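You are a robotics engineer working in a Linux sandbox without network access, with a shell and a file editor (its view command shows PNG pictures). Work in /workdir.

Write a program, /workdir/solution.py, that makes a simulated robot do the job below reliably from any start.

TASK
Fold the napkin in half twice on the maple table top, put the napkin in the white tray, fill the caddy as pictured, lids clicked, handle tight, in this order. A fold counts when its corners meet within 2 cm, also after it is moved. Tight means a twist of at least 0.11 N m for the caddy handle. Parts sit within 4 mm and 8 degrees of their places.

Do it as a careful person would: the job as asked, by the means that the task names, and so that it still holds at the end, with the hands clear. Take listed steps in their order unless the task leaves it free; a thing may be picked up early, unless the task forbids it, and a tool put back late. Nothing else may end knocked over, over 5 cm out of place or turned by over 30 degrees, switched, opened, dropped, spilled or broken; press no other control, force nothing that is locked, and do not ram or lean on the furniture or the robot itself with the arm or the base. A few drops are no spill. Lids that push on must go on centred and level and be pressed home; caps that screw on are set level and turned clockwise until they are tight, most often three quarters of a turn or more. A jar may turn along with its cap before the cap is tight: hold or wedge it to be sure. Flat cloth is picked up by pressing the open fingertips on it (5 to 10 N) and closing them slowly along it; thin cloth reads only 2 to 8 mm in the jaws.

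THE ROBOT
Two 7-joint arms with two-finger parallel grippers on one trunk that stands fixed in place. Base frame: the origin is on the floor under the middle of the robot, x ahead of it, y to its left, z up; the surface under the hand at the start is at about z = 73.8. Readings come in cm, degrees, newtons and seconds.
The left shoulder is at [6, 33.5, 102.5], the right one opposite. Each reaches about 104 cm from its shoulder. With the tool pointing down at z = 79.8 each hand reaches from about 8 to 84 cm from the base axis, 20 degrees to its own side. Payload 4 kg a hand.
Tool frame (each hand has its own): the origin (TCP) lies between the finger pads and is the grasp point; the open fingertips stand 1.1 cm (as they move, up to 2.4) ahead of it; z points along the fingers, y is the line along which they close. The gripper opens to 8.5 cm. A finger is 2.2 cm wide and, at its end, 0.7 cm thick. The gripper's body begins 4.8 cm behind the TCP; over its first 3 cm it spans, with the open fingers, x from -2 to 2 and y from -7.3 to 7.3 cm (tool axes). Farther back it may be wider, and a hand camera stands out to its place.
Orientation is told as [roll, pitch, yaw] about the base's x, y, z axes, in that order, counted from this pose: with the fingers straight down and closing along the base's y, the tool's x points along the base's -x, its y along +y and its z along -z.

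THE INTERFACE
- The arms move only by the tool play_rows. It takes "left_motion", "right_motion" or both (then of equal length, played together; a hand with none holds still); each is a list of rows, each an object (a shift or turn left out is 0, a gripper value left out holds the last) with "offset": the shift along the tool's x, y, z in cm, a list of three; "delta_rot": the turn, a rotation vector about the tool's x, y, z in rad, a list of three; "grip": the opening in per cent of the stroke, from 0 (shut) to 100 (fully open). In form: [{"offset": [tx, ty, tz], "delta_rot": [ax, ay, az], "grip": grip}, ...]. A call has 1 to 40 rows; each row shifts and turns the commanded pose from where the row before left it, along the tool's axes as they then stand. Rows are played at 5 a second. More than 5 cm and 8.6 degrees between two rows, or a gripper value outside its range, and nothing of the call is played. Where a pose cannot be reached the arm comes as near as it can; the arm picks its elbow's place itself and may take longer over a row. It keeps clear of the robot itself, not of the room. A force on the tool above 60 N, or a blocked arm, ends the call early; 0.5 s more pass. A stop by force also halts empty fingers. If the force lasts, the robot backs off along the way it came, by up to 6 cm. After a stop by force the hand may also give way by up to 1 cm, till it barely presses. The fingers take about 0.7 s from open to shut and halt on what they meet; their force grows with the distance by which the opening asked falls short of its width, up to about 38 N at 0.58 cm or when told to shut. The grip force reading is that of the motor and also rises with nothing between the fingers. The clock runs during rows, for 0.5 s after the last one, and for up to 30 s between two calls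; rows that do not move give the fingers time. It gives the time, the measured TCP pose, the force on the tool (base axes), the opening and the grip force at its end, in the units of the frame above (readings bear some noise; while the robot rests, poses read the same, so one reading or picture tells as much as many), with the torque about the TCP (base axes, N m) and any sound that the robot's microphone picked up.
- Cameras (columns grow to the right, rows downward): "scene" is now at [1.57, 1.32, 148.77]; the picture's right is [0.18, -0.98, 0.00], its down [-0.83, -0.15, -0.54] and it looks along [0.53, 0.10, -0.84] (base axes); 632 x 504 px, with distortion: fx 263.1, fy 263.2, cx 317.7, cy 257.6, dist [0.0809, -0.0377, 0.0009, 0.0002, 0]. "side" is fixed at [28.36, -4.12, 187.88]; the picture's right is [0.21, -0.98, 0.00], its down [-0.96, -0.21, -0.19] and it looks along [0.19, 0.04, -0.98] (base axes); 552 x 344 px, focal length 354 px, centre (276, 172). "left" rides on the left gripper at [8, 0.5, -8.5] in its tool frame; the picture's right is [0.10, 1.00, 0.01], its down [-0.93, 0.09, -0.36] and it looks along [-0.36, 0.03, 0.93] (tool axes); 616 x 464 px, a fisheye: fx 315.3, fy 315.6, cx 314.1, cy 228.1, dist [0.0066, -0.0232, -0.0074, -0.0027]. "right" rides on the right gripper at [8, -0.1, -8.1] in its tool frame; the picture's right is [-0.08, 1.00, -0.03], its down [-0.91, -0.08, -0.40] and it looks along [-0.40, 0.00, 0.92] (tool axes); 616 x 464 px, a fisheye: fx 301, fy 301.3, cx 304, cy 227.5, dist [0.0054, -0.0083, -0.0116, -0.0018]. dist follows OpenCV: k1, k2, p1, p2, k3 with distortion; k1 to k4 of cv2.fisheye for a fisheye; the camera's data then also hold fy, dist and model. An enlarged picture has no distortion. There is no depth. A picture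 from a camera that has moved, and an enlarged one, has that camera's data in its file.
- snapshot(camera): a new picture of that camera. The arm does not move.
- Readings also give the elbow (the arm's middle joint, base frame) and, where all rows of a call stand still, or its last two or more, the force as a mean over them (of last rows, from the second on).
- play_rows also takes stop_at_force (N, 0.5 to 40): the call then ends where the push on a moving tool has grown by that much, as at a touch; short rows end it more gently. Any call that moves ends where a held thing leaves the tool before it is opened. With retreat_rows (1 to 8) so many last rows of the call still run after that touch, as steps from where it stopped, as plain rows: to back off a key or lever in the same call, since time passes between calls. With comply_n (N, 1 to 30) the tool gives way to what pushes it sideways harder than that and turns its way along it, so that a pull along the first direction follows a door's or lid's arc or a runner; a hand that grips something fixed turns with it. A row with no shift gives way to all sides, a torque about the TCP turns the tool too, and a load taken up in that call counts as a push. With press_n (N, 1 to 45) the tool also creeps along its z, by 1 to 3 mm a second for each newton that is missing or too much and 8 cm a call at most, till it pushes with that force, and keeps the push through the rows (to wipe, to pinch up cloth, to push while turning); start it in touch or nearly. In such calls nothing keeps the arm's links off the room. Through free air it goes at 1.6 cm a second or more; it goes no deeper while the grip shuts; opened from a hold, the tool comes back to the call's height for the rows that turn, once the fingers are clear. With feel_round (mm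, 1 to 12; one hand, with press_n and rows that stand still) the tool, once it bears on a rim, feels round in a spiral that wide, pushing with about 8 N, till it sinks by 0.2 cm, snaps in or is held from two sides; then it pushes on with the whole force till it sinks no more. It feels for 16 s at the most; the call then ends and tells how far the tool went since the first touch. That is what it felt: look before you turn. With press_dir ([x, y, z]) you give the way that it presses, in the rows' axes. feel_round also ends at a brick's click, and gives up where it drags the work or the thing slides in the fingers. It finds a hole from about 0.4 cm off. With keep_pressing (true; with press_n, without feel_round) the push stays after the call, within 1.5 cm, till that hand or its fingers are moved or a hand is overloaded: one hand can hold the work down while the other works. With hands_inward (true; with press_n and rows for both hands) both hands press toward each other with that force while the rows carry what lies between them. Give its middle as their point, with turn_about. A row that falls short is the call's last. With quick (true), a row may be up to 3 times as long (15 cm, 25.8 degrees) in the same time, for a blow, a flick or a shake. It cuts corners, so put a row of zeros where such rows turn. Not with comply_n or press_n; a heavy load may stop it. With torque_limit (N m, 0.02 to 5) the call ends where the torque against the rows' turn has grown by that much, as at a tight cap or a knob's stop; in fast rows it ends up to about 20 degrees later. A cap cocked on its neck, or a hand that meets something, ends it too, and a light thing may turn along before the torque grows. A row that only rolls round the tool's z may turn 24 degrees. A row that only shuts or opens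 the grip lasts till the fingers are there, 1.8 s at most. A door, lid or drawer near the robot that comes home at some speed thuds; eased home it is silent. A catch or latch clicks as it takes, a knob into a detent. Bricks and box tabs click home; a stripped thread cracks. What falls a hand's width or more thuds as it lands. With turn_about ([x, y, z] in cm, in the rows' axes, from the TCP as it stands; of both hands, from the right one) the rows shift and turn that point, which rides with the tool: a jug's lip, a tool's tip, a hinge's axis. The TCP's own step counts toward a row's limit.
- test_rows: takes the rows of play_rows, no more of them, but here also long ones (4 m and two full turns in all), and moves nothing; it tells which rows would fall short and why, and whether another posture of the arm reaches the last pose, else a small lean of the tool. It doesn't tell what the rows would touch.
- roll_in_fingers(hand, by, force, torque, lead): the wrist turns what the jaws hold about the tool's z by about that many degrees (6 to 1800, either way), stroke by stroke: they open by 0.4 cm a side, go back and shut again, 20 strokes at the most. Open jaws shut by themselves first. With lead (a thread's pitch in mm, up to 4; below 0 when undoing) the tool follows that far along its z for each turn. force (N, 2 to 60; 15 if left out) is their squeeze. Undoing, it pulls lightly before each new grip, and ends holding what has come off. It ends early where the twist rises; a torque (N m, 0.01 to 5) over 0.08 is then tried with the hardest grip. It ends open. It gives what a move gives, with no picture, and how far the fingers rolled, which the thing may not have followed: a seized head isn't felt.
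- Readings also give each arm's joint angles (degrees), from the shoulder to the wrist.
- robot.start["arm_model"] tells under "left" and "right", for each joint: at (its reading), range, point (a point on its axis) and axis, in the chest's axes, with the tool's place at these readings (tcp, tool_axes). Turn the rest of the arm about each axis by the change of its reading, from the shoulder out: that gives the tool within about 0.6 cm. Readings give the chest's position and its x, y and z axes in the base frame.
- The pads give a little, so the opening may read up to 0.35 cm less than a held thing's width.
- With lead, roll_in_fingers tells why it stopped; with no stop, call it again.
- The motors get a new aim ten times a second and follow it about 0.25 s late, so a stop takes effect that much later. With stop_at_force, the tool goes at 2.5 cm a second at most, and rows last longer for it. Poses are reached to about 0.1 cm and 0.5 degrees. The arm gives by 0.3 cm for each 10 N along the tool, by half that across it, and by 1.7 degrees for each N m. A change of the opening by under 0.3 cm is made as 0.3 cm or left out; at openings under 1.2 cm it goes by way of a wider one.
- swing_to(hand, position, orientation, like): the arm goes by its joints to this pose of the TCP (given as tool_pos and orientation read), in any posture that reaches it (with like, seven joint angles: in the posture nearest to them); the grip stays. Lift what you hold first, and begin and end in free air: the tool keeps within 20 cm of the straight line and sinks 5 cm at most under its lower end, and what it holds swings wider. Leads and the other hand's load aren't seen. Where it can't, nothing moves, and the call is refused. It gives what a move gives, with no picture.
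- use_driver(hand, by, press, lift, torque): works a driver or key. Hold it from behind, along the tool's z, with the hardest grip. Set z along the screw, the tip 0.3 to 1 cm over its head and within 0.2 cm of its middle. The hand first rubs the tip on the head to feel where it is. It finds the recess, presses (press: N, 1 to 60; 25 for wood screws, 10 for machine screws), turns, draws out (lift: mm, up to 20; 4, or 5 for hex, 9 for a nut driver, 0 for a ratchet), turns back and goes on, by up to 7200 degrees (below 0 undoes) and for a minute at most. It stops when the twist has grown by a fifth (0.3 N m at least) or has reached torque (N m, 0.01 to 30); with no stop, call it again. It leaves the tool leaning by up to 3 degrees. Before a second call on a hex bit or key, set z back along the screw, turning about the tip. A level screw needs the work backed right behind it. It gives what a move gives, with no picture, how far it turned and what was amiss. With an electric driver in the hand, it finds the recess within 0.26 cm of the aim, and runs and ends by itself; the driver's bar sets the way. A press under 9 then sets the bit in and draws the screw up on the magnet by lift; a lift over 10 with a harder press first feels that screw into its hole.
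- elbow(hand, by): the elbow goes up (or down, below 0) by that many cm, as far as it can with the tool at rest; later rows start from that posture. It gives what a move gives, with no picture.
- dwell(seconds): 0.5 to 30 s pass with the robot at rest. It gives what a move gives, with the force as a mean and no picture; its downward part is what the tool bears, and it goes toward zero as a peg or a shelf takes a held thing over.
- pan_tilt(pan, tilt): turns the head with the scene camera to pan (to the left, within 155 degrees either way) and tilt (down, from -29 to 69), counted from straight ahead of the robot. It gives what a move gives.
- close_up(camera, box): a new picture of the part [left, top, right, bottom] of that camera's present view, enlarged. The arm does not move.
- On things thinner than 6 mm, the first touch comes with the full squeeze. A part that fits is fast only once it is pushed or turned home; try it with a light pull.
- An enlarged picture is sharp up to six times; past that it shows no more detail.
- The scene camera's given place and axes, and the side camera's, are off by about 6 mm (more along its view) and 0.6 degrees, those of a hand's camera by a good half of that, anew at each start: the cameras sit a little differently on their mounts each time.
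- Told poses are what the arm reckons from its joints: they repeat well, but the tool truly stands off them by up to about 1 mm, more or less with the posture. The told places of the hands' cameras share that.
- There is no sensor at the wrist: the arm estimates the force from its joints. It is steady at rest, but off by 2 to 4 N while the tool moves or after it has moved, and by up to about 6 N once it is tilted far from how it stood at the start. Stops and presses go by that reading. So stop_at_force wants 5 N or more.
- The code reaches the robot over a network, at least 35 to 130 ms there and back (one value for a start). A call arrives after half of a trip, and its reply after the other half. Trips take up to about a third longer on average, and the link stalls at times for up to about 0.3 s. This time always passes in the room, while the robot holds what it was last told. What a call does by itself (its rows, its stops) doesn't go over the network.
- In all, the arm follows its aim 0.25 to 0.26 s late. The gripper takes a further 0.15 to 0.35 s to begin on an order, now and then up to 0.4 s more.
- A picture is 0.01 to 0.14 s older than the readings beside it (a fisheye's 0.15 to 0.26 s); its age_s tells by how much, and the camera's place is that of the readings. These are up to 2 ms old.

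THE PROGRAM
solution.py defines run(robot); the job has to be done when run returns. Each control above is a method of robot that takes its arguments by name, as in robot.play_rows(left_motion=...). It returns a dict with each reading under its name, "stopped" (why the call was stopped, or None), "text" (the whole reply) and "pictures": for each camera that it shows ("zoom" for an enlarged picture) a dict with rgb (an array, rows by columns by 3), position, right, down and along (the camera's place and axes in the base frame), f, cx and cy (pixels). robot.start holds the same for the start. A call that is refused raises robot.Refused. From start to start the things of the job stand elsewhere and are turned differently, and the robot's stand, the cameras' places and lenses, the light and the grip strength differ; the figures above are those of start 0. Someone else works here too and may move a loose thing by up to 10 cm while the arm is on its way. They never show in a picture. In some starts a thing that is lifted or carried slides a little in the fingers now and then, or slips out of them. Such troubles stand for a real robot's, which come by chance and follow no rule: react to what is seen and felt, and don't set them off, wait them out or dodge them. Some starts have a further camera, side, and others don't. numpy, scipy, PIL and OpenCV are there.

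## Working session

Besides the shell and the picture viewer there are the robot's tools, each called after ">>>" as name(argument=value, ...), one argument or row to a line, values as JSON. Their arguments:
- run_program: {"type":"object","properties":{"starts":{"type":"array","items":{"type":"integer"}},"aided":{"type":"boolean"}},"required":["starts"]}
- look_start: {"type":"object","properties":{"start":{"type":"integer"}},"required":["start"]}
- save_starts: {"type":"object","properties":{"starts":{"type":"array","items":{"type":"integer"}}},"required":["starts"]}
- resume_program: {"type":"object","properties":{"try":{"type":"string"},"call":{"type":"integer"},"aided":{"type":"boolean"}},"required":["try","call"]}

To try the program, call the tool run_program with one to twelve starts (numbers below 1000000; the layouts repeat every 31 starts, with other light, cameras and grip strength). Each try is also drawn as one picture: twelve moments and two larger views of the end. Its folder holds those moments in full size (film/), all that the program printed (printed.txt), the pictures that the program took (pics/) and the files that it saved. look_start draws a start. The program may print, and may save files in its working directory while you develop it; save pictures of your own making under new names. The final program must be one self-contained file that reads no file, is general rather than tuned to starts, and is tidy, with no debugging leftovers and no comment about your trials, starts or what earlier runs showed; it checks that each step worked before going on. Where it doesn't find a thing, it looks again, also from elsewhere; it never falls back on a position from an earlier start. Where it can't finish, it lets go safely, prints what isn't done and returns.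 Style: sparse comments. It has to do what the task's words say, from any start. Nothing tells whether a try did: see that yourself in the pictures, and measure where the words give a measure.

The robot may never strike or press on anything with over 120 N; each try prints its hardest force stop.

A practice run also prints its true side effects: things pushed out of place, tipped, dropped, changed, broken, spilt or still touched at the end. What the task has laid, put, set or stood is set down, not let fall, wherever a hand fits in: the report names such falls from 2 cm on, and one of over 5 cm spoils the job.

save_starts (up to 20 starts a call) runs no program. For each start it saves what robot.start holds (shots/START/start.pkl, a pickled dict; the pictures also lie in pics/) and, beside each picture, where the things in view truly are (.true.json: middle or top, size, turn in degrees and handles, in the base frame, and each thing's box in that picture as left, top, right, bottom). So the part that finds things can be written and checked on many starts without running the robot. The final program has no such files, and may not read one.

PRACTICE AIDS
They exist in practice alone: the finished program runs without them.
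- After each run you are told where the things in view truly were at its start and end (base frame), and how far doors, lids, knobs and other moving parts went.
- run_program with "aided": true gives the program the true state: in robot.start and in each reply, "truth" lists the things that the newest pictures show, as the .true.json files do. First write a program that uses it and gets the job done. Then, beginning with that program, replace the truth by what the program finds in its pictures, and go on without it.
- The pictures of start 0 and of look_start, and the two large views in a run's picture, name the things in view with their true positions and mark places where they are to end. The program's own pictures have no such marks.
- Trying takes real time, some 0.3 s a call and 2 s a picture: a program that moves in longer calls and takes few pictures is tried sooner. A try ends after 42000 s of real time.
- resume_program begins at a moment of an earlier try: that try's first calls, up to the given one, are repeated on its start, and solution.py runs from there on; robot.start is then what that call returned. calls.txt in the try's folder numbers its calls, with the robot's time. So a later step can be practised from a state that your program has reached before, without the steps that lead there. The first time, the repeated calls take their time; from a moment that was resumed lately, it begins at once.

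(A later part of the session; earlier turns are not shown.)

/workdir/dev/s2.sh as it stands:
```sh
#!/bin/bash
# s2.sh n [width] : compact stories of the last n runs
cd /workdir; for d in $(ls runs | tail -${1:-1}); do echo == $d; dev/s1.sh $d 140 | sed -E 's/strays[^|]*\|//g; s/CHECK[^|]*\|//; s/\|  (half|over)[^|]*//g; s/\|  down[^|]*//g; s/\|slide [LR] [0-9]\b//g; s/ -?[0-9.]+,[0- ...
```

```bash
cd /workdir && sed -n 760,1002p src/i_napkin.py; cat src/j_main.py
```

```text
                          dict(xy=table.spot(14, lane + (first + last) / 2), height=14),
                          dict(xy=table.spot(30, lane + last), height=9, pitch=-10))
        self.draw_in(lane + last, 30, 9)

    def drape(self, widest, depth):
        """Let the napkin hang taut between both hands and lay it out along the lane, unless it is bunched up."""
        draper, lane = self.draper, self.lane()
        draper.hang(lane - 14 + np.clip(draper.station.span, 20, 28) / 2, 33, 8)
        draper.stretch(widest)
        if draper.station.span < 21:
            draper.let_go([min(draper.held, key=self.merits.get)])
            return
        if draper.station.span < WHOLE_HEM:
            draper.carry(dict(xy=self.site.table.spot(3, lane), height=41, span=draper.station.span - 0.3))
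            draper.shake()
        excess = max(0, draper.station.span - NAPKIN)
        depth, height = depth - 0.3 * excess, 4.5 + 0.8 * excess
        draper.carry(dict(xy=self.site.table.spot(-5, lane)))
        draper.drag_in(lane, depth, height)
        self.draw_in(lane, depth, height)

    def shift_aside(self):
        """Lay the napkin out lengthwise, off the parts that it hides or crowds."""
        site, table, lane = self.site, self.site.table, self.lane()
        avoid = np.vstack([self.hidden] + [site.parts[name].xy for name in self.strays(self.claims)] * 100)

        def covers(sides):
            start, end = table.spot(4, lane + sides[0]), table.spot(33, lane + sides[1])
            return np.sum(np.abs((avoid - start) @ perp(unit(end - start))) < 9)

        if self.take_corner():
            self.trail(*min(itertools.product((0, -9, 9), (11, 0, -10)), key=covers))
            self.draper.lay_down()

    def open_hem(self):
        """The near corners of the draped napkin; none if an edge is turned over, which shortens the hem."""
        cloth = self.site.cloth
        pair = cloth.near_corners() if len(self.draper.held) == 2 and cloth.area > 0.6 * NAPKIN ** 2 else ()
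        return pair if pair and norm(pair[0].xy - pair[1].xy) > WHOLE_HEM else ()

    def free_one_hand(self):
        """Keep the better hold, or the one that leaves the other hand a good one."""
        draper = self.draper
        weaker = min(draper.held, key=lambda arm: self.holds(arm.other)[0].worth + self.merits[arm])
        if draper.station.span > NAPKIN:
            draper.carry(dict(span=NAPKIN + 2, height=draper.station.height - 0.4 * (draper.station.span - NAPKIN)))
        draper.let_go([weaker])

    def hand_over(self):
        """Pass the napkin from hand to hand while it lies doubled; once it lies singly, that would only twist it."""
        draper = self.draper
        for _ in range(6):
            if len(draper.held) == 2:
                self.free_one_hand()
            if not self.take_corner():
                break
            self.folds = 0
            if len(draper.held) == 2:
                with contextlib.suppress(Slipped):
                    self.drape(41, 25)
            if len(draper.held) == 1:
                self.trail(*next(iter(draper.held)).side * np.array([-4, 7]))
            if not draper.held or self.site.cloth.area > 0.56 * NAPKIN ** 2 and 0 < draper.station.span < 34:
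                break
            self.merits = {arm: merit - 20 for arm, merit in self.merits.items()}

    def free_length(self):
        """How much cloth lies between the hands and the near hem; None unless both hold it squarely by their corners.

        A side hem that runs over the caddy cannot be judged.
        """
        site, station = self.site, self.draper.station
        lengths = np.array([(station.xy - corner.xy) @ site.table.inward for corner, arm in zip(self.open_hem(), site.bot.arms)
                            if site.room_at(np.linspace(corner.xy, arm.tip[:2], 20), ['napkin', 'tray']).min() > 0] or [FREE_LENGTH])
        log('lengths', lengths, 'span %.1f' % station.span, 'side', np.array([(c.xy - station.xy) @ site.table.leftward for c in self.open_hem()]))  # DEV
        return lengths.mean() if station.span > WHOLE_HEM and np.abs(lengths - FREE_LENGTH).max() < 0.8 else None

    def place_for(self, kind, draper, surcharge=lambda place: 0):
        """Where along the table's edge a hand best takes overhanging corners; only the left one can tow to the tray."""
        table, lane, bot = self.site.table, self.lane(), self.site.bot
        choices = itertools.product(bot.arms, range(6, 29, 2)) if kind is Turner else itertools.product([bot.left], range(-16, 29, 2))
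        places = [kind(draper, arm, table.spot(-kind.OVERHANG, lane + arm.side * side), table.yaw + arm.side * kind.SKEW)
                  for arm, side in choices]
        costs = [place.cost() + surcharge(place) + 0.3 * abs(table.local(place.corner)[1] - lane) for place in places]
        log('place', kind.__name__, places[np.argmin(costs)].arm.name, round(table.local(places[np.argmin(costs)].corner)[1]), round(min(costs)))  # DEV
        return places[np.argmin(costs)]

    def packet(self):
        """The folded napkin, if its corners meet. Plies that do not meet make it too large or break its checks.

        The limits begin with a margin of safety, which shrinks each time that the napkin is folded anew.
        """
        site, packet, leeway = self.site, self.site.cloth.packet(self.site.table.yaw), min(self.foldings - 1, 4)
        excess = np.array([packet.length - NAPKIN / max(1, self.folds), packet.depth - NAPKIN / 2])
        if self.folds == 2 and site.in_tray(site.cloth.spots.mean(0), -4.):
            fits = np.abs(excess).max() < 3 and packet.area > 0.2 * NAPKIN ** 2
        else:
            droop = 1.5 * (site.table.local(packet.hem)[:, 0].max() < -1)
            fits = (np.all(excess > (-1.2, -1.2 - droop)) and excess.max() < 0.4 + 0.6 * self.folds + 0.1 * leeway
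                    and excess.sum() < 1.2 + 0.8 * self.folds and packet.area > 0.92 * packet.length * packet.depth)
        is_flat = packet.flatness > 0.94 - 0.14 * self.folds - 0.05 * leeway
        return packet if self.folds and fits and is_flat else None

    def fold_once(self, length):
        """Draw half of the napkin in and carry its hem back, so that both hems hang over the table's edge alike."""
        draper, table = self.draper, self.site.table
        self.place = self.place_for(Turner, draper)
        side = table.local(self.place.corner + NAPKIN / 2 * self.place.frame[0])[1]
        draper.hang(side, 33)
        draper.drag_in(side, length - 4.35)
        self.glance()
        corners(self.site, 'half')  # DEV
        depths, sides = table.local(self.site.cloth.spots).T
        sides = np.clip(sides[np.abs(depths - 3) < 2] - side, -17, 17)
        side += np.clip((sides.min(initial=0) + sides.max(initial=0)) / 2, -1, 1)
        draper.carry(*(dict(xy=table.spot(inward, side), height=height, pitch=-10) for inward, height in BACK_ARCH), speed=1.5)
        corners(self.site, 'down')  # DEV
        draper.drop_hem()
        self.folds, self.foldings = 1, self.foldings + 1
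        corners(self.site, 'opened')  # DEV
        self.slide_strip(np.array([table.spot(-5.2, side + end * NAPKIN / 2) for end in (1, -1)]))

    def slide_strip(self, hem):
        """Bring the once folded napkin to where one end overhangs, pressing nearer to the end that has farther to go."""
        table, side = self.site.table, self.place.arm.side
        corner, far = hem[::side]
        yaw = heading(hem[0] - hem[1]) - 90
        spin = wrap(table.yaw + side * Turner.SKEW - yaw)
        amiss = np.array([0, NAPKIN * way(Turner.SKEW)[1]]) - Turner.OVERHANG - table.local(hem[::side])[:, 0]
        offset = (far - corner) * (1 + abs(amiss[1]) / np.abs(amiss).sum()) / 3 + 9 * way(yaw)
        along = (self.place.corner - corner) @ table.leftward
        goal = corner + spun((amiss[0] + 0.15 * np.sign(amiss[0]), along * (abs(along) > 1.5)), table.yaw) + spun(offset, spin)
        self.draper.slide(corner + offset, yaw + 90, [(goal, spin)])

    def fold_again(self, strip):
        """A deep strip has one short ply, which must overhang too; a shallow one has a hem that hangs out of sight."""
        self.place = self.place or self.place_for(Turner, self.draper)
        table, arm = self.site.table, self.place.arm
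        hem = strip.hem + np.interp(strip.depth - NAPKIN / 2, [-3, 0, 0.5, 1.1], [-3, 0, 0, 0.5]) * way(strip.yaw)
        askew = wrap(strip.yaw - table.yaw) - arm.side * Turner.SKEW
        inward, along = table.local(hem[::arm.side][0]) - table.local(self.place.corner)
        if -0.45 < inward < 0.35 and abs(along) < 2.5 and abs(askew) < 3:
            self.place, (corner, target) = None, strip.hem[::arm.side]
            Turner(self.draper, arm, corner, strip.yaw).turn_over(target)
            self.folds, self.corners_toward = 2, strip.yaw - 135 * arm.side
        else:
            self.slide_strip(hem)

    def into_tray(self, square):
        """Slide the napkin's corners over the table's edge, turned so that they lie on the left, and tow it from there."""
        site, table = self.site, self.site.table
        middle = square.hem.mean(0) + 8.2 * way(square.yaw)
        toward = self.corners_toward + wrap(square.yaw + 45 - self.corners_toward, 90)
        spin = wrap(table.yaw + Tower.SKEW + 135 - toward)
        place = self.place_for(Tower, self.draper)
        here = Tower(self.draper, place.arm, square.hem[0], square.yaw)
        if site.in_tray(middle, -4.):
            self.draper.slide(middle, square.yaw, [(site.tray.xy, wrap(site.tray.yaw - square.yaw, 90))])
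        elif site.in_tray(middle, 4.):
            self.folds = 0
        elif abs(spin) < 10 and abs((here.corner - place.corner) @ table.inward) < 0.5 and here.cost() < place.cost() + 25:
            here.tow()
        else:
            halfway = [(table.spot(10, self.lane()), spin / 2)] * int(abs(spin) > 45)
            goal = place.corner + (square.length / 2, 8.2) @ place.frame
            self.draper.slide(middle, square.yaw, [*halfway, (goal, spin)])
            self.corners_toward = toward + spin

    def look(self):
        site = self.site
        if self.folds:
            site.park()
            site.look_at_tray()
            with contextlib.suppress(Trouble):
                site.look_at_cloth(site.table.spot(12, self.lane()), 32)
                site.look_at_cloth(site.cloth.spots.mean(0), 17)
        else:
            site.survey()
        if site.cloth.area < SMALLEST_HEAP:
            site.explore()
        self.hidden = self.hidden[site.cloth.read(site.cloth.mask, self.hidden) > 0.5]
        snapshot(self.site); p = self.site.cloth.packet(self.site.table.yaw)  # DEV
        log('packet', self.site.table.local(p.hem).round(1).tolist(), np.round(p[2:], 2)) if self.folds else 0  # DEV
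        corner_zoom(site) if self.folds == 2 else 0  # DEV

    def glance(self):
        self.site.look_at_cloth(self.site.table.spot(17, self.lane()))
        snapshot(self.site)  # DEV

    def start_over(self):
        if not self.clear_lane():
            self.shift_aside()
        elif not self.folds and self.hems_taken < 3 and self.take_hem():
            self.hems_taken += 1
            self.drape(NAPKIN, 29.8)
            if not self.open_hem():
                self.hems_taken += 1
            elif length := self.free_length():
                self.fold_once(length)
        else:
            self.hems_taken = 0
            self.hand_over()
        self.put_down()

    def is_hanging(self):
        station = self.draper.station
        return bool(self.draper.held) and (station.height > 20 or self.site.table.local(station.xy)[0] < 15)

    def put_down(self):
        """Lay down what is still held; where it hangs, draw it onto the table first."""
        draper = self.draper
        for attempt in range(3):
            with contextlib.suppress(Trouble):
                if self.is_hanging() and (attempt or draper.stuck or len(draper.held) == 2):
                    draper.unwind(self.lane())
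                if self.is_hanging():
                    self.trail(0, 0)
        draper.stuck = None
        if draper.held:
            draper.lay_down()

    def is_done(self):
        return bool(self.folds == 2 and self.packet()) and self.site.in_tray(self.site.cloth.spots, 0.).mean() > 0.97

    def fold_away(self):
        """Take the napkin on step by step, each time from how it is seen to lie."""
        stages = []
        for _ in range(60):
            stages.append(self.folds)
            packet = self.packet() if stages[-10:] != [self.folds] * 10 else None
            try:
                if packet:
                    (self.fold_again if self.folds == 1 else self.into_tray)(packet)
                else:
                    self.start_over()
            except Trouble as trouble:
                print(f'{trouble}; looking again')
                self.put_down()
            self.look()
            if self.is_done():
                return
            if SPY.over(): break  # DEV
        raise Trouble('the napkin does not lie folded in the tray')


def give_up(site):
    """Bring down whatever the hands still hold, and let go of it."""
    for arm in site.bot.arms:
        with contextlib.suppress(Trouble):
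            if arm.gap > 0.08 and arm.reading('gripper_force') > 10:
                arm.move(at(arm.pos, min(arm.pos[2], site.level(2.5))), speed=0.5, stop_at_force=6)
                arm.grip(arm.gap + 1.5)
                arm.move(arm.within_reach(arm.pos + 8 * UP, arm.axes), speed=2)


def run(robot):
    site = Site(Bot(robot))
    to_do = ['fold the napkin twice and put it in the tray', 'fill the caddy']
    try:
        site.explore()
        site.feel_table()
        site.calibrate()
        picker = Picker(site)
        Folder(picker).fold_away()
        del to_do[0]
        Assembly(picker).build()
        print('The napkin lies folded in the tray and the caddy is filled.')
    except Exception as trouble:
        print(f'Stopped: {trouble}. Not done: {"; ".join(to_do)}.')
        give_up(site)
    with contextlib.suppress(Trouble):
        site.park()
```

```bash
cd /workdir && cat dev/s3.sh; cat dev/l.sh; cat dev/g.py; cat dev/vw.py; cat dev/t5.py; ls runs | tail -14
```

```text
#!/bin/bash
# s3.sh n [width] : very compact stories
cd /workdir; dev/s2.sh $1 9999 | sed -E 's/\| beneath[^|]*//g; s/\| opened[^|]*/|fold1/g; s/\| taken [^|]* g ([0-9.]+) ([0-9.]+) c([0-9]+)/|take \1 \2 c\3/g; s/\|packet [^ ]+ /|pk /g; s/\|lane[^|]*//; s/\|pull[^|]*\|N[^|]*\|arc[^|]*/|fold2/g; s/\|lengths ([0-9.]+ [0-9.]+)[^|]*/|len \1/g; s/place T([a-z])[a-z]+ /T\1 /g; s/P [0-9]+ ([LR]),[-0-9.]+,[0-9.]+,([0-9.]+)(,R,[^|]*)?/\1\2/g; s/\|track ([0-9]+ [0-9]+)[^|]*/|tow \1/g; s/N([0-9]+) 0\.(5|4)[0-9]* near ([0-9.]+) ([0-9.]+) ([0-9.]+) [0-9.]+ spread [0-9.]+/N\1 \3,\4,\5/g; s/near [0-9. ]+spread/spr/g; s/\|N([0-9]+) 0\./ \1:./g; s/\|twists[^|]* ([-0-9.]+)/|tw \1/g' | cut -c1-${2:-1800}
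#!/bin/bash
# l.sh run from to : log lines without pictures
cd /workdir; d=${1:-$(ls runs | tail -1)}; [ "$d" = . ] && d=$(ls runs | tail -1)
awk -v a=${2:-0} -v b=${3:-99999} '/^  #/{n=substr($1,2)+0} n>=a&&n<=b' runs/$d/log.txt | grep -v -E "snapshot|close_up" | sed -E 's/play_rows //; s/ r[0-9.]+ / /; s/, /,/g; s/^ +//' | cut -c1-${4:-230}
# g.py run:tag,tag.. ... : grid of table-aligned snapshots
import sys,cv2,numpy as np,os
exec(open('dev/vw.py').read())
ims=[]
for a in sys.argv[1:]:
    run,tags=a.split(':')
    for t in tags.split(','):
        site,tr=load(run,int(t)); tb,c=site.table,site.cloth; k=0.19
        S,Tt=np.meshgrid(np.arange(42,-4,-k),np.arange(76,16,-k),indexing='ij')
        xy=tb.corner+S[...,None]*tb.inward+Tt[...,None]*tb.leftward
        im=c.view.sample(np.dstack([xy,np.full(S.shape,tb.z+.2)])).copy()
        m=c.read(c.mask,xy)>0.5; im[m&~ndimage.binary_erosion(m)]=(0,255,0)
        px=lambda p:tuple(int(v) for v in ((np.array([42,76])-tb.local(p))/k)[::-1])
        for q in c.corners: cv2.circle(im,px(q.xy),7,(255,0,0),1)
        for i,p in enumerate(tr['own_corners'] if tr else []): cv2.putText(im,str(i),px(np.array(p)),0,0.45,(255,255,0),1)
        cv2.putText(im,f'{run[9:]}/{t}',(2,12),0,0.45,(255,255,255),1); ims.append(im)
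while len(ims)%5 and len(ims)>5: ims.append(ims[0]*0)
cv2.imwrite('pics/m.png',np.vstack([np.hstack(ims[i:i+5]) for i in range(0,len(ims),5)])[:,:,::-1])
# offline: load(run,tag) -> site with .cloth, truth
import pickle,glob,types
src=''.join(open(f).read() for f in sorted(glob.glob('/workdir/src/*.py')))
exec(compile(src,'src','exec'))
np.set_printoptions(precision=2,suppress=True,linewidth=200)
def log(*a): pass
def snapshot(*a): pass
class Fake:
    Refused=KeyError
    def __init__(s,k): s.start=pickle.load(open(f'/workdir/dev/starts/{k}.pkl','rb'))
def load(run,tag):
    k=int(run.split('start')[1]); bot=Bot(Fake(k)); site=Site(bot); b=bot
    d=pickle.load(open(f'/workdir/runs/{run}/state_{tag}.pkl','rb'))
    b.errors,b.whites,b.wood=d['errors'],d['whites'],d['wood']; site.table=Table.__new__(Table); site.table.__dict__.update(d['table'])
    site.caddy,site.tray=Sighting(*d['caddy']),Sighting(*d['tray']); site.parts={n:Sighting(*p) for n,p in d['parts'].items()}
    site.fitted,site.ahead,site.arm,site.heap=d['fitted'],d['ahead'],getattr(b,d['arm']),d['heap']
    v,truth=pickle.load(open(f'/workdir/runs/{run}/view_{tag}.pkl','rb')); v['rgb']=cv2.imdecode(v['rgb'],1)
    view=View.__new__(View); view.__dict__.update(v)
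    site.cloth=Cloth(site,view,site.table.spot(17,48),36)
    return site,truth
@guarded
def run(bot):
    P['cap']=650
    site=Site(bot)
    site.explore(); site.feel_table(); site.calibrate(); check(site); snapshot(site)
    p=Picker(site); F=Folder(p); log('lane',F.lane())
    try: F.fold_away(); log('NAPKIN DONE',SPY.now)
    except Trouble as t: log('NAPKIN FAILED',t)
146_start27
147_start28
148_start125
148_start126
148_start128
148_start129
148_start131
148_start134
148_start135
148_start136
148_start138
148_start146
148_start153
148_start154
```

```bash
cd /workdir && grep -v '^  #' runs/148_start146/log.txt | cut -c1-170 | head -150
```

```text
calib [-0.4  -0.24 -1.01  0.47 -0.23  0.23 -0.29 -0.01 -0.13 -0.35 -0.18  0.03] rms 0.2040563014314434 [12, 10, 7, 9, 9]
CHECK z 0.01 9 [0.09 0.09 0.15 0.03 0.08 0.17 0.1  0.11 0.18]
NAP 0 call 23 0.19
place Turner right 31 66
place Tower left 53 229
lane 44.50072388876649
strays {'purple lid': 0, 'yellow lid': 0}
strays {'yellow lid': 0}
take -8 (5.4, 14, False) 
pinched 0 [('left', [24.6, 54.7], 0.66)]
NAP 1 call 54 0.17
take 55 (5.4, 14, False) 
pinched 24 [('right', [15.2, 44.6], 0.2)]
carried [('left', 0.1, 0), ('right', 1.7, 1)]
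stretched 13.6 -> 24.8 pull 0.6 1
NAP 2 call 68 0.23
take 40 (5.6, 14, False) 
pinched 0 [('left', [20.2, 51.5], 0.23)]
stretched 16.9 -> 25.0 pull 3.2 1
NAP 3 call 88 0.36
take 55 (5.4, 14, False) 
pinched 18 [('right', [14.2, 39.5], 0.2)]
carried [('left', 0.1, 0), ('right', 1.6, 1)]
stretched 16.0 -> 40.4 pull 5.6 1
NAP 4 call 107 0.28
take -82 (4.7, 14, True) proper
pinched 1 [('left', [17.4, 50.7], 0.23)]
stretched 22.9 -> 26.5 pull 1.9 1
NAP 5 call 127 0.45
NAP 6 call 141 0.49
take -22 (4.7, 14, True) proper
pinched 73 [('left', [6.7, 45.4], 0.47)]
NAP 7 call 150 0.32
NAP 8 call 152 0.3
take -89 (4.7, 14, True) proper
pinched 13 [('right', [4.1, 40.2], 0.2)]
stretched 27.2 -> 40.7 pull 2.0 1
NAP 9 call 166 0.32
take -105 (4.7, 14, True) proper
pinched 0 [('left', [11.0, 47.6], 0.55)]
stretched 21.5 -> 30.5 pull 3.2 1
NAP 10 call 186 0.78
NAP 11 call 188 0.78
NAP 12 call 202 0.82
take -94 (4.7, 14, True) proper
pinched 1 [('left', [31.4, 56.4], 0.35)]
NAP 13 call 211 0.51
NAP 14 call 213 0.42
take -136 (4.7, 14, True) proper
pinched 16 [('right', [4.7, 46.8], 0.0)]
NAP 15 call 224 0.38
take -57 (4.7, 17, True) proper
pinched 23 [('right', [6.4, 47.0], 0.2)]
carried [('left', 0.1, 0), ('right', 2.2, 1)]
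stretched 24.0 -> 38.6 pull 2.1 1
NAP 16 call 238 0.42
take -109 (4.7, 14, True) proper
pinched 0 [('left', [10.2, 46.8], 0.47)]
stretched 21.1 -> 30.7 pull 3.0 1
NAP 17 call 257 0.75
NAP 18 call 259 0.75
NAP 19 call 273 0.81
take -88 (4.7, 14, True) proper
pinched 3 [('left', [7.5, 28.0], 0.62)]
NAP 20 call 282 0.43
NAP 21 call 284 0.31
take 18 (5.6, 14, False) 
pinched 13 [('right', [6.0, 48.1], 0.16)]
stretched 25.4 -> 38.9 pull 4.4 1
NAP 22 call 298 0.41
take -104 (4.7, 14, True) proper
pinched 12 [('right', [7.5, 43.9], 0.51)]
carried [('left', 0.1, 0), ('right', 1.6, 1)]
stretched 20.4 -> 30.1 pull 3.6 1
NAP 23 call 318 0.79
NAP 24 call 320 0.78
NAP 25 call 334 0.86
take -86 (4.7, 14, True) proper
pinched 3 [('left', [6.6, 28.4], 0.47)]
NAP 26 call 343 0.35
NAP 27 call 345 0.27
take 16 (5.6, 14, False) 
pinched 16 [('right', [7.3, 47.4], 0.16)]
carried [('left', 0.0, 0), ('right', 1.8, 2)]
stretched 24.0 -> 38.2 pull 3.9 1
NAP 28 call 359 0.39
take -88 (4.7, 14, True) proper
pinched 16 [('right', [9.4, 43.2], 0.62)]
carried [('left', 0.1, 0), ('right', 1.9, 1)]
stretched 19.6 -> 29.5 pull 1.5 1
NAP 29 call 378 0.79
NAP 30 call 380 0.78
NAP 31 call 394 0.82
pinched 49 [('left', [5.9, 56.8], 0.55), ('right', [8.4, 27.8], 0.2)]
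carried [('left', 0.6, 0), ('right', 2.0, 1)]
stretched 27.7 -> 30.2 pull 1.3 1
NAP 32 call 409 0.8
lengths [26.35 22.47] span 29.9 side [ 12.38 -19.25]
NAP 33 call 423 0.82
take -93 (4.7, 14, True) proper
pinched 1 [('left', [31.6, 55.0], 0.39)]
NAP 34 call 431 0.47
NAP 35 call 433 0.37
take -127 (4.7, 14, True) proper
pinched 19 [('right', [6.7, 45.2], 0.2)]
carried [('left', 0.1, 0), ('right', 1.8, 1)]
stretched 24.0 -> 40.2 pull 5.0 1
NAP 36 call 448 0.38
take -95 (4.7, 14, True) proper
pinched 0 [('left', [12.7, 48.2], 0.51)]
stretched 21.7 -> 30.3 pull 2.3 1
NAP 37 call 468 0.79
NAP 38 call 470 0.79
NAP 39 call 484 0.83
pinched 36 [('left', [5.9, 56.8], 0.2), ('right', [8.8, 27.8], 0.51)]
carried [('left', 0.5, 0), ('right', 1.9, 1)]
stretched 28.4 -> 29.4 pull 0.9 1
NAP 40 call 499 0.74
lengths [24.23 19.83] span 29.1 side [ 12.1  -19.64]
NAP 41 call 513 0.79
NAPKIN FAILED the napkin does not lie folded in the tray
```

```bash
cd /workdir && python3 dev/g.py 148_start146:10,12,17,19,23,25,31,32,33,39
```

```text
(no output)
```

View /workdir/pics/m.png

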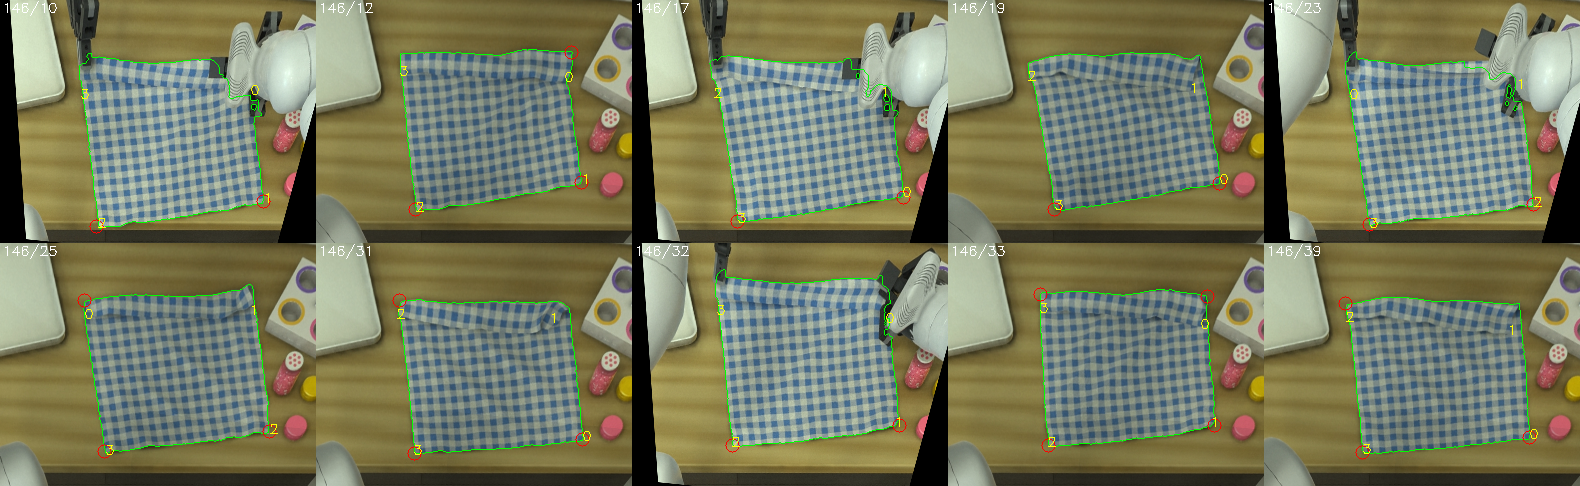

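```bash
cd /workdir && cat src/h_cloth.py; grep -n "def \|^class " src/e_site.py src/b_robot.py src/a_geom.py
```

```text
NAPKIN, CHECK, HEM = 32., 1.165, 0.855

Corner = collections.namedtuple('Corner', 'xy yaw score plain')
Packet = collections.namedtuple('Packet', 'hem yaw length depth area flatness')
Border = collections.namedtuple('Border', 'xy yaw plainness')


def standard(values):
    values = values - values.mean(-1, keepdims=True)
    return values / (np.linalg.norm(values, axis=-1, keepdims=True) + 1e-9)


def checkedness(blue, window):
    """How well the samples in a window show stripes along both of its axes, from 0 to about 1."""
    waves = [np.abs(standard(blue) @ np.exp(1j * np.pi * part(window) / CHECK)) for part in (np.real, np.imag)]
    return 2 * np.min(waves, 0) / np.sqrt(len(window))


class Cloth(Photo):
    """The checked napkin as a picture shows it."""

    def __init__(self, site, view, middle, half):
        self.table = table = site.table
        self.eye = view.eye
        self.view = view  # DEV
        super().__init__(view, middle, half, site.level(0.2), 0.15)
        self.blue = -self.tint.real - self.tint.imag
        open_top = table.in_view(view, self.xy, table.z, 5) & ~self.covered(view, table.z, site.posts(['napkin', 'tray']))
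        open_top &= self.rgb.max(2) > 25
        checks = open_top & (self.blue > 0.2) & (hue_gap(self.tint, 'blue') < 35)
        checks = self.reshaped(self.reshaped(checks, cv2.MORPH_OPEN, 0.15), cv2.MORPH_CLOSE, 1.1)
        near = ndimage.distance_transform_edt(~self.largest(checks)) * self.cell
        bare = ~self.covered(view, table.z, site.posts(['napkin'])) & ~site.in_tray(self.xy, 0.)
        bare &= (table.local(self.xy)[..., 0] > -0.3) | (self.rgb.max(2) > 0.75 * np.median(self.rgb.max(2)[near < 1]))
        pale = table.woodiness(self.tint) < 0.5
        self.mask = self.largest(self.reshaped(open_top & pale & (near <= 1.9 * bare), cv2.MORPH_OPEN, 0.3))
        self.spots = self.xy[self.mask]
        self.area = len(self.spots) * self.cell ** 2

    def reshaped(self, mask, operation, radius):
        return cv2.morphologyEx(mask.astype(np.uint8), operation, self.disc(radius)) > 0

    @staticmethod
    def largest(mask):
        labels, count = ndimage.label(mask)
        return labels == 1 + np.argmax(np.bincount(labels.ravel(), minlength=2)[1:])

    def covered(self, view, z, posts):
        """The cells that these posts hide."""
        mask = np.zeros((self.n, self.n), np.uint8)
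        for *xy, radius, top in posts:
            ends = self.to_cells([xy, view.eye[:2] + (xy - view.eye[:2]) * (view.eye[2] - z) / (view.eye[2] - z - top)])
            cv2.line(mask, *np.round(ends).astype(int).tolist(), 1, int(2 * radius / self.cell) + 2)
        return mask > 0

    def pick(self, raster, places):
        cells = (places - complex(*self.origin)) / self.cell + (0.5 + 0.5j)
        return raster[cells.imag.astype(int).clip(0, self.n - 1), cells.real.astype(int).clip(0, self.n - 1)]

    def likely_corners(self):
        """Places that look like the napkin's own corners. Their edges run along yaw and yaw + 90 degrees."""
        steps = HEM + (np.arange(-2, 9) + 0.5) * CHECK / 3
        patch = np.add.outer(steps, 1j * steps).ravel()
        patch = patch[np.abs(patch) < 4.3]
        around = np.r_[steps - 0.5j, 1j * steps - 0.5]
        first, second = ((-1) ** ((part(patch) - HEM) // CHECK) for part in (np.real, np.imag))
        patterns = standard(np.array([first + second, first - second]))
        share = self.mean(self.mask, 2.5)
        rim = self.reshaped(self.mask, cv2.MORPH_DILATE, 0.7) & (share > 0.14) & (share < 0.33)
        places, yaws = self.xy[rim] @ [1, 1j], np.arange(0, 360, 4)
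        scores = np.zeros((self.n, self.n))
        kinds = np.zeros((self.n, self.n), int)
        trials = []
        for spin in np.exp(1j * np.radians(yaws)):
            inner, outer = (np.add.outer(places, offsets * spin) for offsets in (patch, around))
            shape = self.pick(self.mask, inner).mean(1) ** 2 * (1 - self.pick(self.mask, outer).mean(1))
            trials += list(np.abs(patterns @ standard(self.pick(self.blue, inner)).T) * shape)
        scores[rim], kinds[rim] = np.max(trials, 0), np.argmax(trials, 0)
        return [Corner(xy, yaws[kinds[cell] // 2], score, kinds[cell] % 2 == 0)
                for xy, cell, score in self.peaks(scores, 0.55, 6, 3.) if self.table.local(xy)[0] > -2.5]

    @property
    def corners(self):
        """The corners that lie flat and free."""
        return [corner for corner in self.likely_corners if corner.score > 0.7]

    def near_corners(self):
        """The two corners of a whole hem that lies stretched out nearest to the robot, or none."""
        def is_hem(a, b):
            length, course = norm(a.xy - b.xy), heading(b.xy - a.xy)
            askew = max(abs(wrap(course - a.yaw)), abs(wrap(course + 90 - b.yaw)))
            if NAPKIN - 0.9 < length < NAPKIN + 1.5 and askew < 12:
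                return a.score + b.score > 1.35
            return a.plain != b.plain and 22 < length < NAPKIN + 1.5 and askew < 30 and min(a.score, b.score) > 0.7

        pairs = [pair for pair in itertools.permutations(self.likely_corners, 2) if is_hem(*pair)]
        return min(pairs, key=lambda pair: self.table.local(pair[0].xy + pair[1].xy)[0], default=())

    def footprint(self):
        """The spots that are cloth even if the heap stands up and hides the table behind it."""
        sight = self.spots - self.eye[:2]
        return self.spots[self.read(self.mask, self.spots + 2.2 * sight / (self.eye[2] - self.table.z)) > 0.5]

    def border(self):
        """Points a centimetre apart, anticlockwise round the cloth, and how plainly each lies on a flat, straight hem."""
        line = max(cv2.findContours(self.mask.astype(np.uint8), cv2.RETR_EXTERNAL, cv2.CHAIN_APPROX_NONE)[0], key=len)
        line = ndimage.gaussian_filter1d(self.to_xy(line[::-1, 0]), 2, axis=0, mode='wrap') @ [1, 1j]
        walked = np.cumsum(np.abs(line - np.roll(line, 1)))
        line = np.interp(np.arange(1, walked[-1]), walked, line)
        chords = np.roll(line, -3) - np.roll(line, 3)
        window = np.add.outer(np.arange(-7.5, 8), 1j * np.arange(1, 9)).ravel() * CHECK / 4
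        blue = self.pick(self.blue, line[:, None] + np.outer(chords / np.abs(chords), window))
        plainness = checkedness(blue, window) * np.interp(np.abs(chords), [5.5, 5.85], [0, 1])
        return Border(np.c_[line.real, line.imag], np.degrees(np.angle(chords)), plainness)

    def inner_spots(self):
        depth = ndimage.distance_transform_edt(self.mask) * self.cell
        return self.xy[depth >= min(6., 0.9 * depth.max())]

    def packet(self, facing):
        """The folded cloth as a rectangle that faces about this way. The hem is its near side, from left to right."""
        yaw = facing + wrap(cv2.minAreaRect(self.spots.astype(np.float32))[2] - facing, 90)
        ahead, aside = (self.spots @ way(yaw + np.array([0, 90]))).T
        hem = []
        for side in (1, -1):
            near = ahead[side * aside > (side * aside).max() - 4].min()
            hem.append(spun((near, side * (side * aside[ahead < near + 4]).max()), yaw))
        depths = [np.ptp(ahead[np.abs(aside - middle) < 1]) for middle in np.percentile(aside, [15, 30, 50, 70, 85])]
        return Packet(np.array(hem), heading(hem[0] - hem[1]) - 90, norm(hem[0] - hem[1]), np.median(depths), self.area,
                      max(self.regularity(self.spots.mean(0), yaw + tweak) for tweak in range(-8, 9, 2)))

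    def regularity(self, middle, yaw):
        """How evenly the checks run on round about a place."""
        window = np.add.outer(np.arange(-15, 15), 1j * np.arange(-15, 15)).ravel() * CHECK / 3
        return checkedness(self.pick(self.blue, complex(*middle) + window * complex(*way(yaw))), window)

    def posts(self):
        """The heap as upright cylinders, highest in its middle."""
        depth = (ndimage.distance_transform_edt(self.mask) * self.cell)[::8, ::8]
        keep = (depth > 0.5) & ((depth < 2) | (np.indices(depth.shape) % 2 == 0).all(0))
        return [(*xy, min(d, 2.), min(1 + d, 4.5)) for xy, d in zip(self.xy[::8, ::8][keep], depth[keep])]
src/e_site.py:22:def hand_balls(gap):
src/e_site.py:33:def part_posts(name, part):
src/e_site.py:39:def tilted(yaws, tilts):
src/e_site.py:45:class Site:
src/e_site.py:48:    def __init__(self, bot):
src/e_site.py:56:    def level(self, height):
src/e_site.py:59:    def well(self, colour):
src/e_site.py:62:    def in_tray(self, xy, margin):
src/e_site.py:65:    def posts(self, skip=()):
src/e_site.py:80:    def room(self, centres, radii, skip=()):
src/e_site.py:98:    def room_at(self, xy, skip=()):
src/e_site.py:101:    def clearance(self, pos, axes, gap, skip=(), load=()):
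src/e_site.py:110:    def stances(self, arm, point, depth, yaws, leans, gap, skip=(), best_lean=0.):
src/e_site.py:119:    def stance(self, *arguments, **options):
src/e_site.py:122:    def route(self, arm, pos, R, gap=None, skip=(), load=()):
src/e_site.py:139:    def travel(self, arm, pos, R, gap=None, skip=(), load=()):
src/e_site.py:153:    def unwind(self, arm, pos, R):
src/e_site.py:159:    def parking(self, arm):
src/e_site.py:163:    def park(self, *arms):
src/e_site.py:176:    def explore(self):
src/e_site.py:192:    def survey(self):
src/e_site.py:197:    def take_stock(self):
src/e_site.py:214:    def look_at_tray(self):
src/e_site.py:220:    def look_at_cloth(self, middle, radius=22):
src/e_site.py:226:    def sight(self, view, name, middle, radius, foot=0., allowed=None):
src/e_site.py:241:    def state_of(self, name):
src/e_site.py:246:    def add_sightings(self, view, middle, half):
src/e_site.py:253:    def add_fallen(self, view, name, middle, half):
src/e_site.py:267:    def unclaimed(self, view, xy, z):
src/e_site.py:280:    def unrefuted(self, xy):
src/e_site.py:283:    def off_tray(self, view, xy, z):
src/e_site.py:287:    def on_caddy(self, view, xy, z):
src/e_site.py:290:    def bareness(self, spots, radius):
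src/e_site.py:295:    def feel_table(self):
src/e_site.py:312:    def landmarks(self, view):
src/e_site.py:326:    def calibrate(self):
src/e_site.py:347:    def cast_of(self, view):
src/e_site.py:355:def adjust_mounts(shots, caddy, parts, table):
src/e_site.py:359:    def misses(guess):
src/b_robot.py:8:class Arm:
src/b_robot.py:11:    def __init__(self, bot, name, model):
src/b_robot.py:17:    def reading(self, key):
src/b_robot.py:28:    def axes(self):
src/b_robot.py:31:    def pose_at(self, joints):
src/b_robot.py:38:    def stretch(self, pos, R):
src/b_robot.py:41:    def bearing(self, pos, R=TOOL_DOWN):
src/b_robot.py:44:    def roll_of(self, pos, R):
src/b_robot.py:48:    def strain(self, pos, axes, yaws):
src/b_robot.py:63:    def within_reach(self, pos, R):
src/b_robot.py:69:    def detour(self, pos, R, start, speed):
src/b_robot.py:76:    def path(self, pos, R=None, start=None, speed=4.5, rows=None):
src/b_robot.py:95:    def rows(self, poses, gaps=None):
src/b_robot.py:105:    def play(self, rows, **options):
src/b_robot.py:108:    def move(self, pos, R=None, gap=None, speed=4.5, settle=0, **options):
src/b_robot.py:112:    def shift(self, by, **options):
src/b_robot.py:115:    def grip(self, gap):
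src/b_robot.py:118:    def raise_elbow(self):
src/b_robot.py:123:    def swing_to(self, pos, R, posture):
src/b_robot.py:127:    def swing(self, pos, R):
src/b_robot.py:138:class Bot:
src/b_robot.py:141:    def __init__(self, robot):
src/b_robot.py:153:    def call(self, control, **arguments):
src/b_robot.py:162:    def play(self, motions, **options):
src/b_robot.py:173:    def move_both(self, goals, speed=4.5, gap=None, **options):
src/b_robot.py:177:    def wait(self, seconds):
src/b_robot.py:180:    def look(self, camera):
src/b_robot.py:184:    def corrected(self, camera, view):
src/b_robot.py:189:    def lens(self, camera):
src/b_robot.py:197:    def enlarge(self, camera, middle, share):
src/b_robot.py:204:    def zoom(self, camera, point, radius):
src/b_robot.py:211:    def panorama(self):
src/a_geom.py:18:class Trouble(Exception):
src/a_geom.py:22:def norm(v):
src/a_geom.py:26:def unit(v):
src/a_geom.py:30:def wrap(angle, period=360.):
src/a_geom.py:34:def heading(v):
src/a_geom.py:38:def way(angle):
src/a_geom.py:42:def spun(offset, yaw):
src/a_geom.py:46:def perp(v):
src/a_geom.py:50:def at(xy, z):
src/a_geom.py:54:def turn(axis, angle):
src/a_geom.py:58:def rotvec(R):
src/a_geom.py:62:def angle_between(Ra, Rb):
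src/a_geom.py:66:def leaning(lean):
src/a_geom.py:70:def tool(yaw, lean=(0., 0.)):
src/a_geom.py:75:def yaw_and_lean(R):
src/a_geom.py:82:def tip_reach(gap):
src/a_geom.py:87:class View:
src/a_geom.py:90:    def __init__(self, picture):
src/a_geom.py:102:    def remounted(self, error, frame):
src/a_geom.py:109:    def _bend(self, theta):
src/a_geom.py:112:    def project(self, points):
src/a_geom.py:129:    def rays(self, pixels):
src/a_geom.py:140:    def on_plane(self, pixels, z):
src/a_geom.py:144:    def sees(self, points, margin=0):
src/a_geom.py:148:    def sample(self, points):
src/a_geom.py:157:class Plan:
src/a_geom.py:160:    def __init__(self, middle, half, cell):
src/a_geom.py:167:    def points(self, z):
src/a_geom.py:170:    def to_xy(self, cells):
src/a_geom.py:173:    def to_cells(self, xy):
src/a_geom.py:176:    def read(self, raster, xy, outside=0.):
src/a_geom.py:182:    def disc(self, radius):
```

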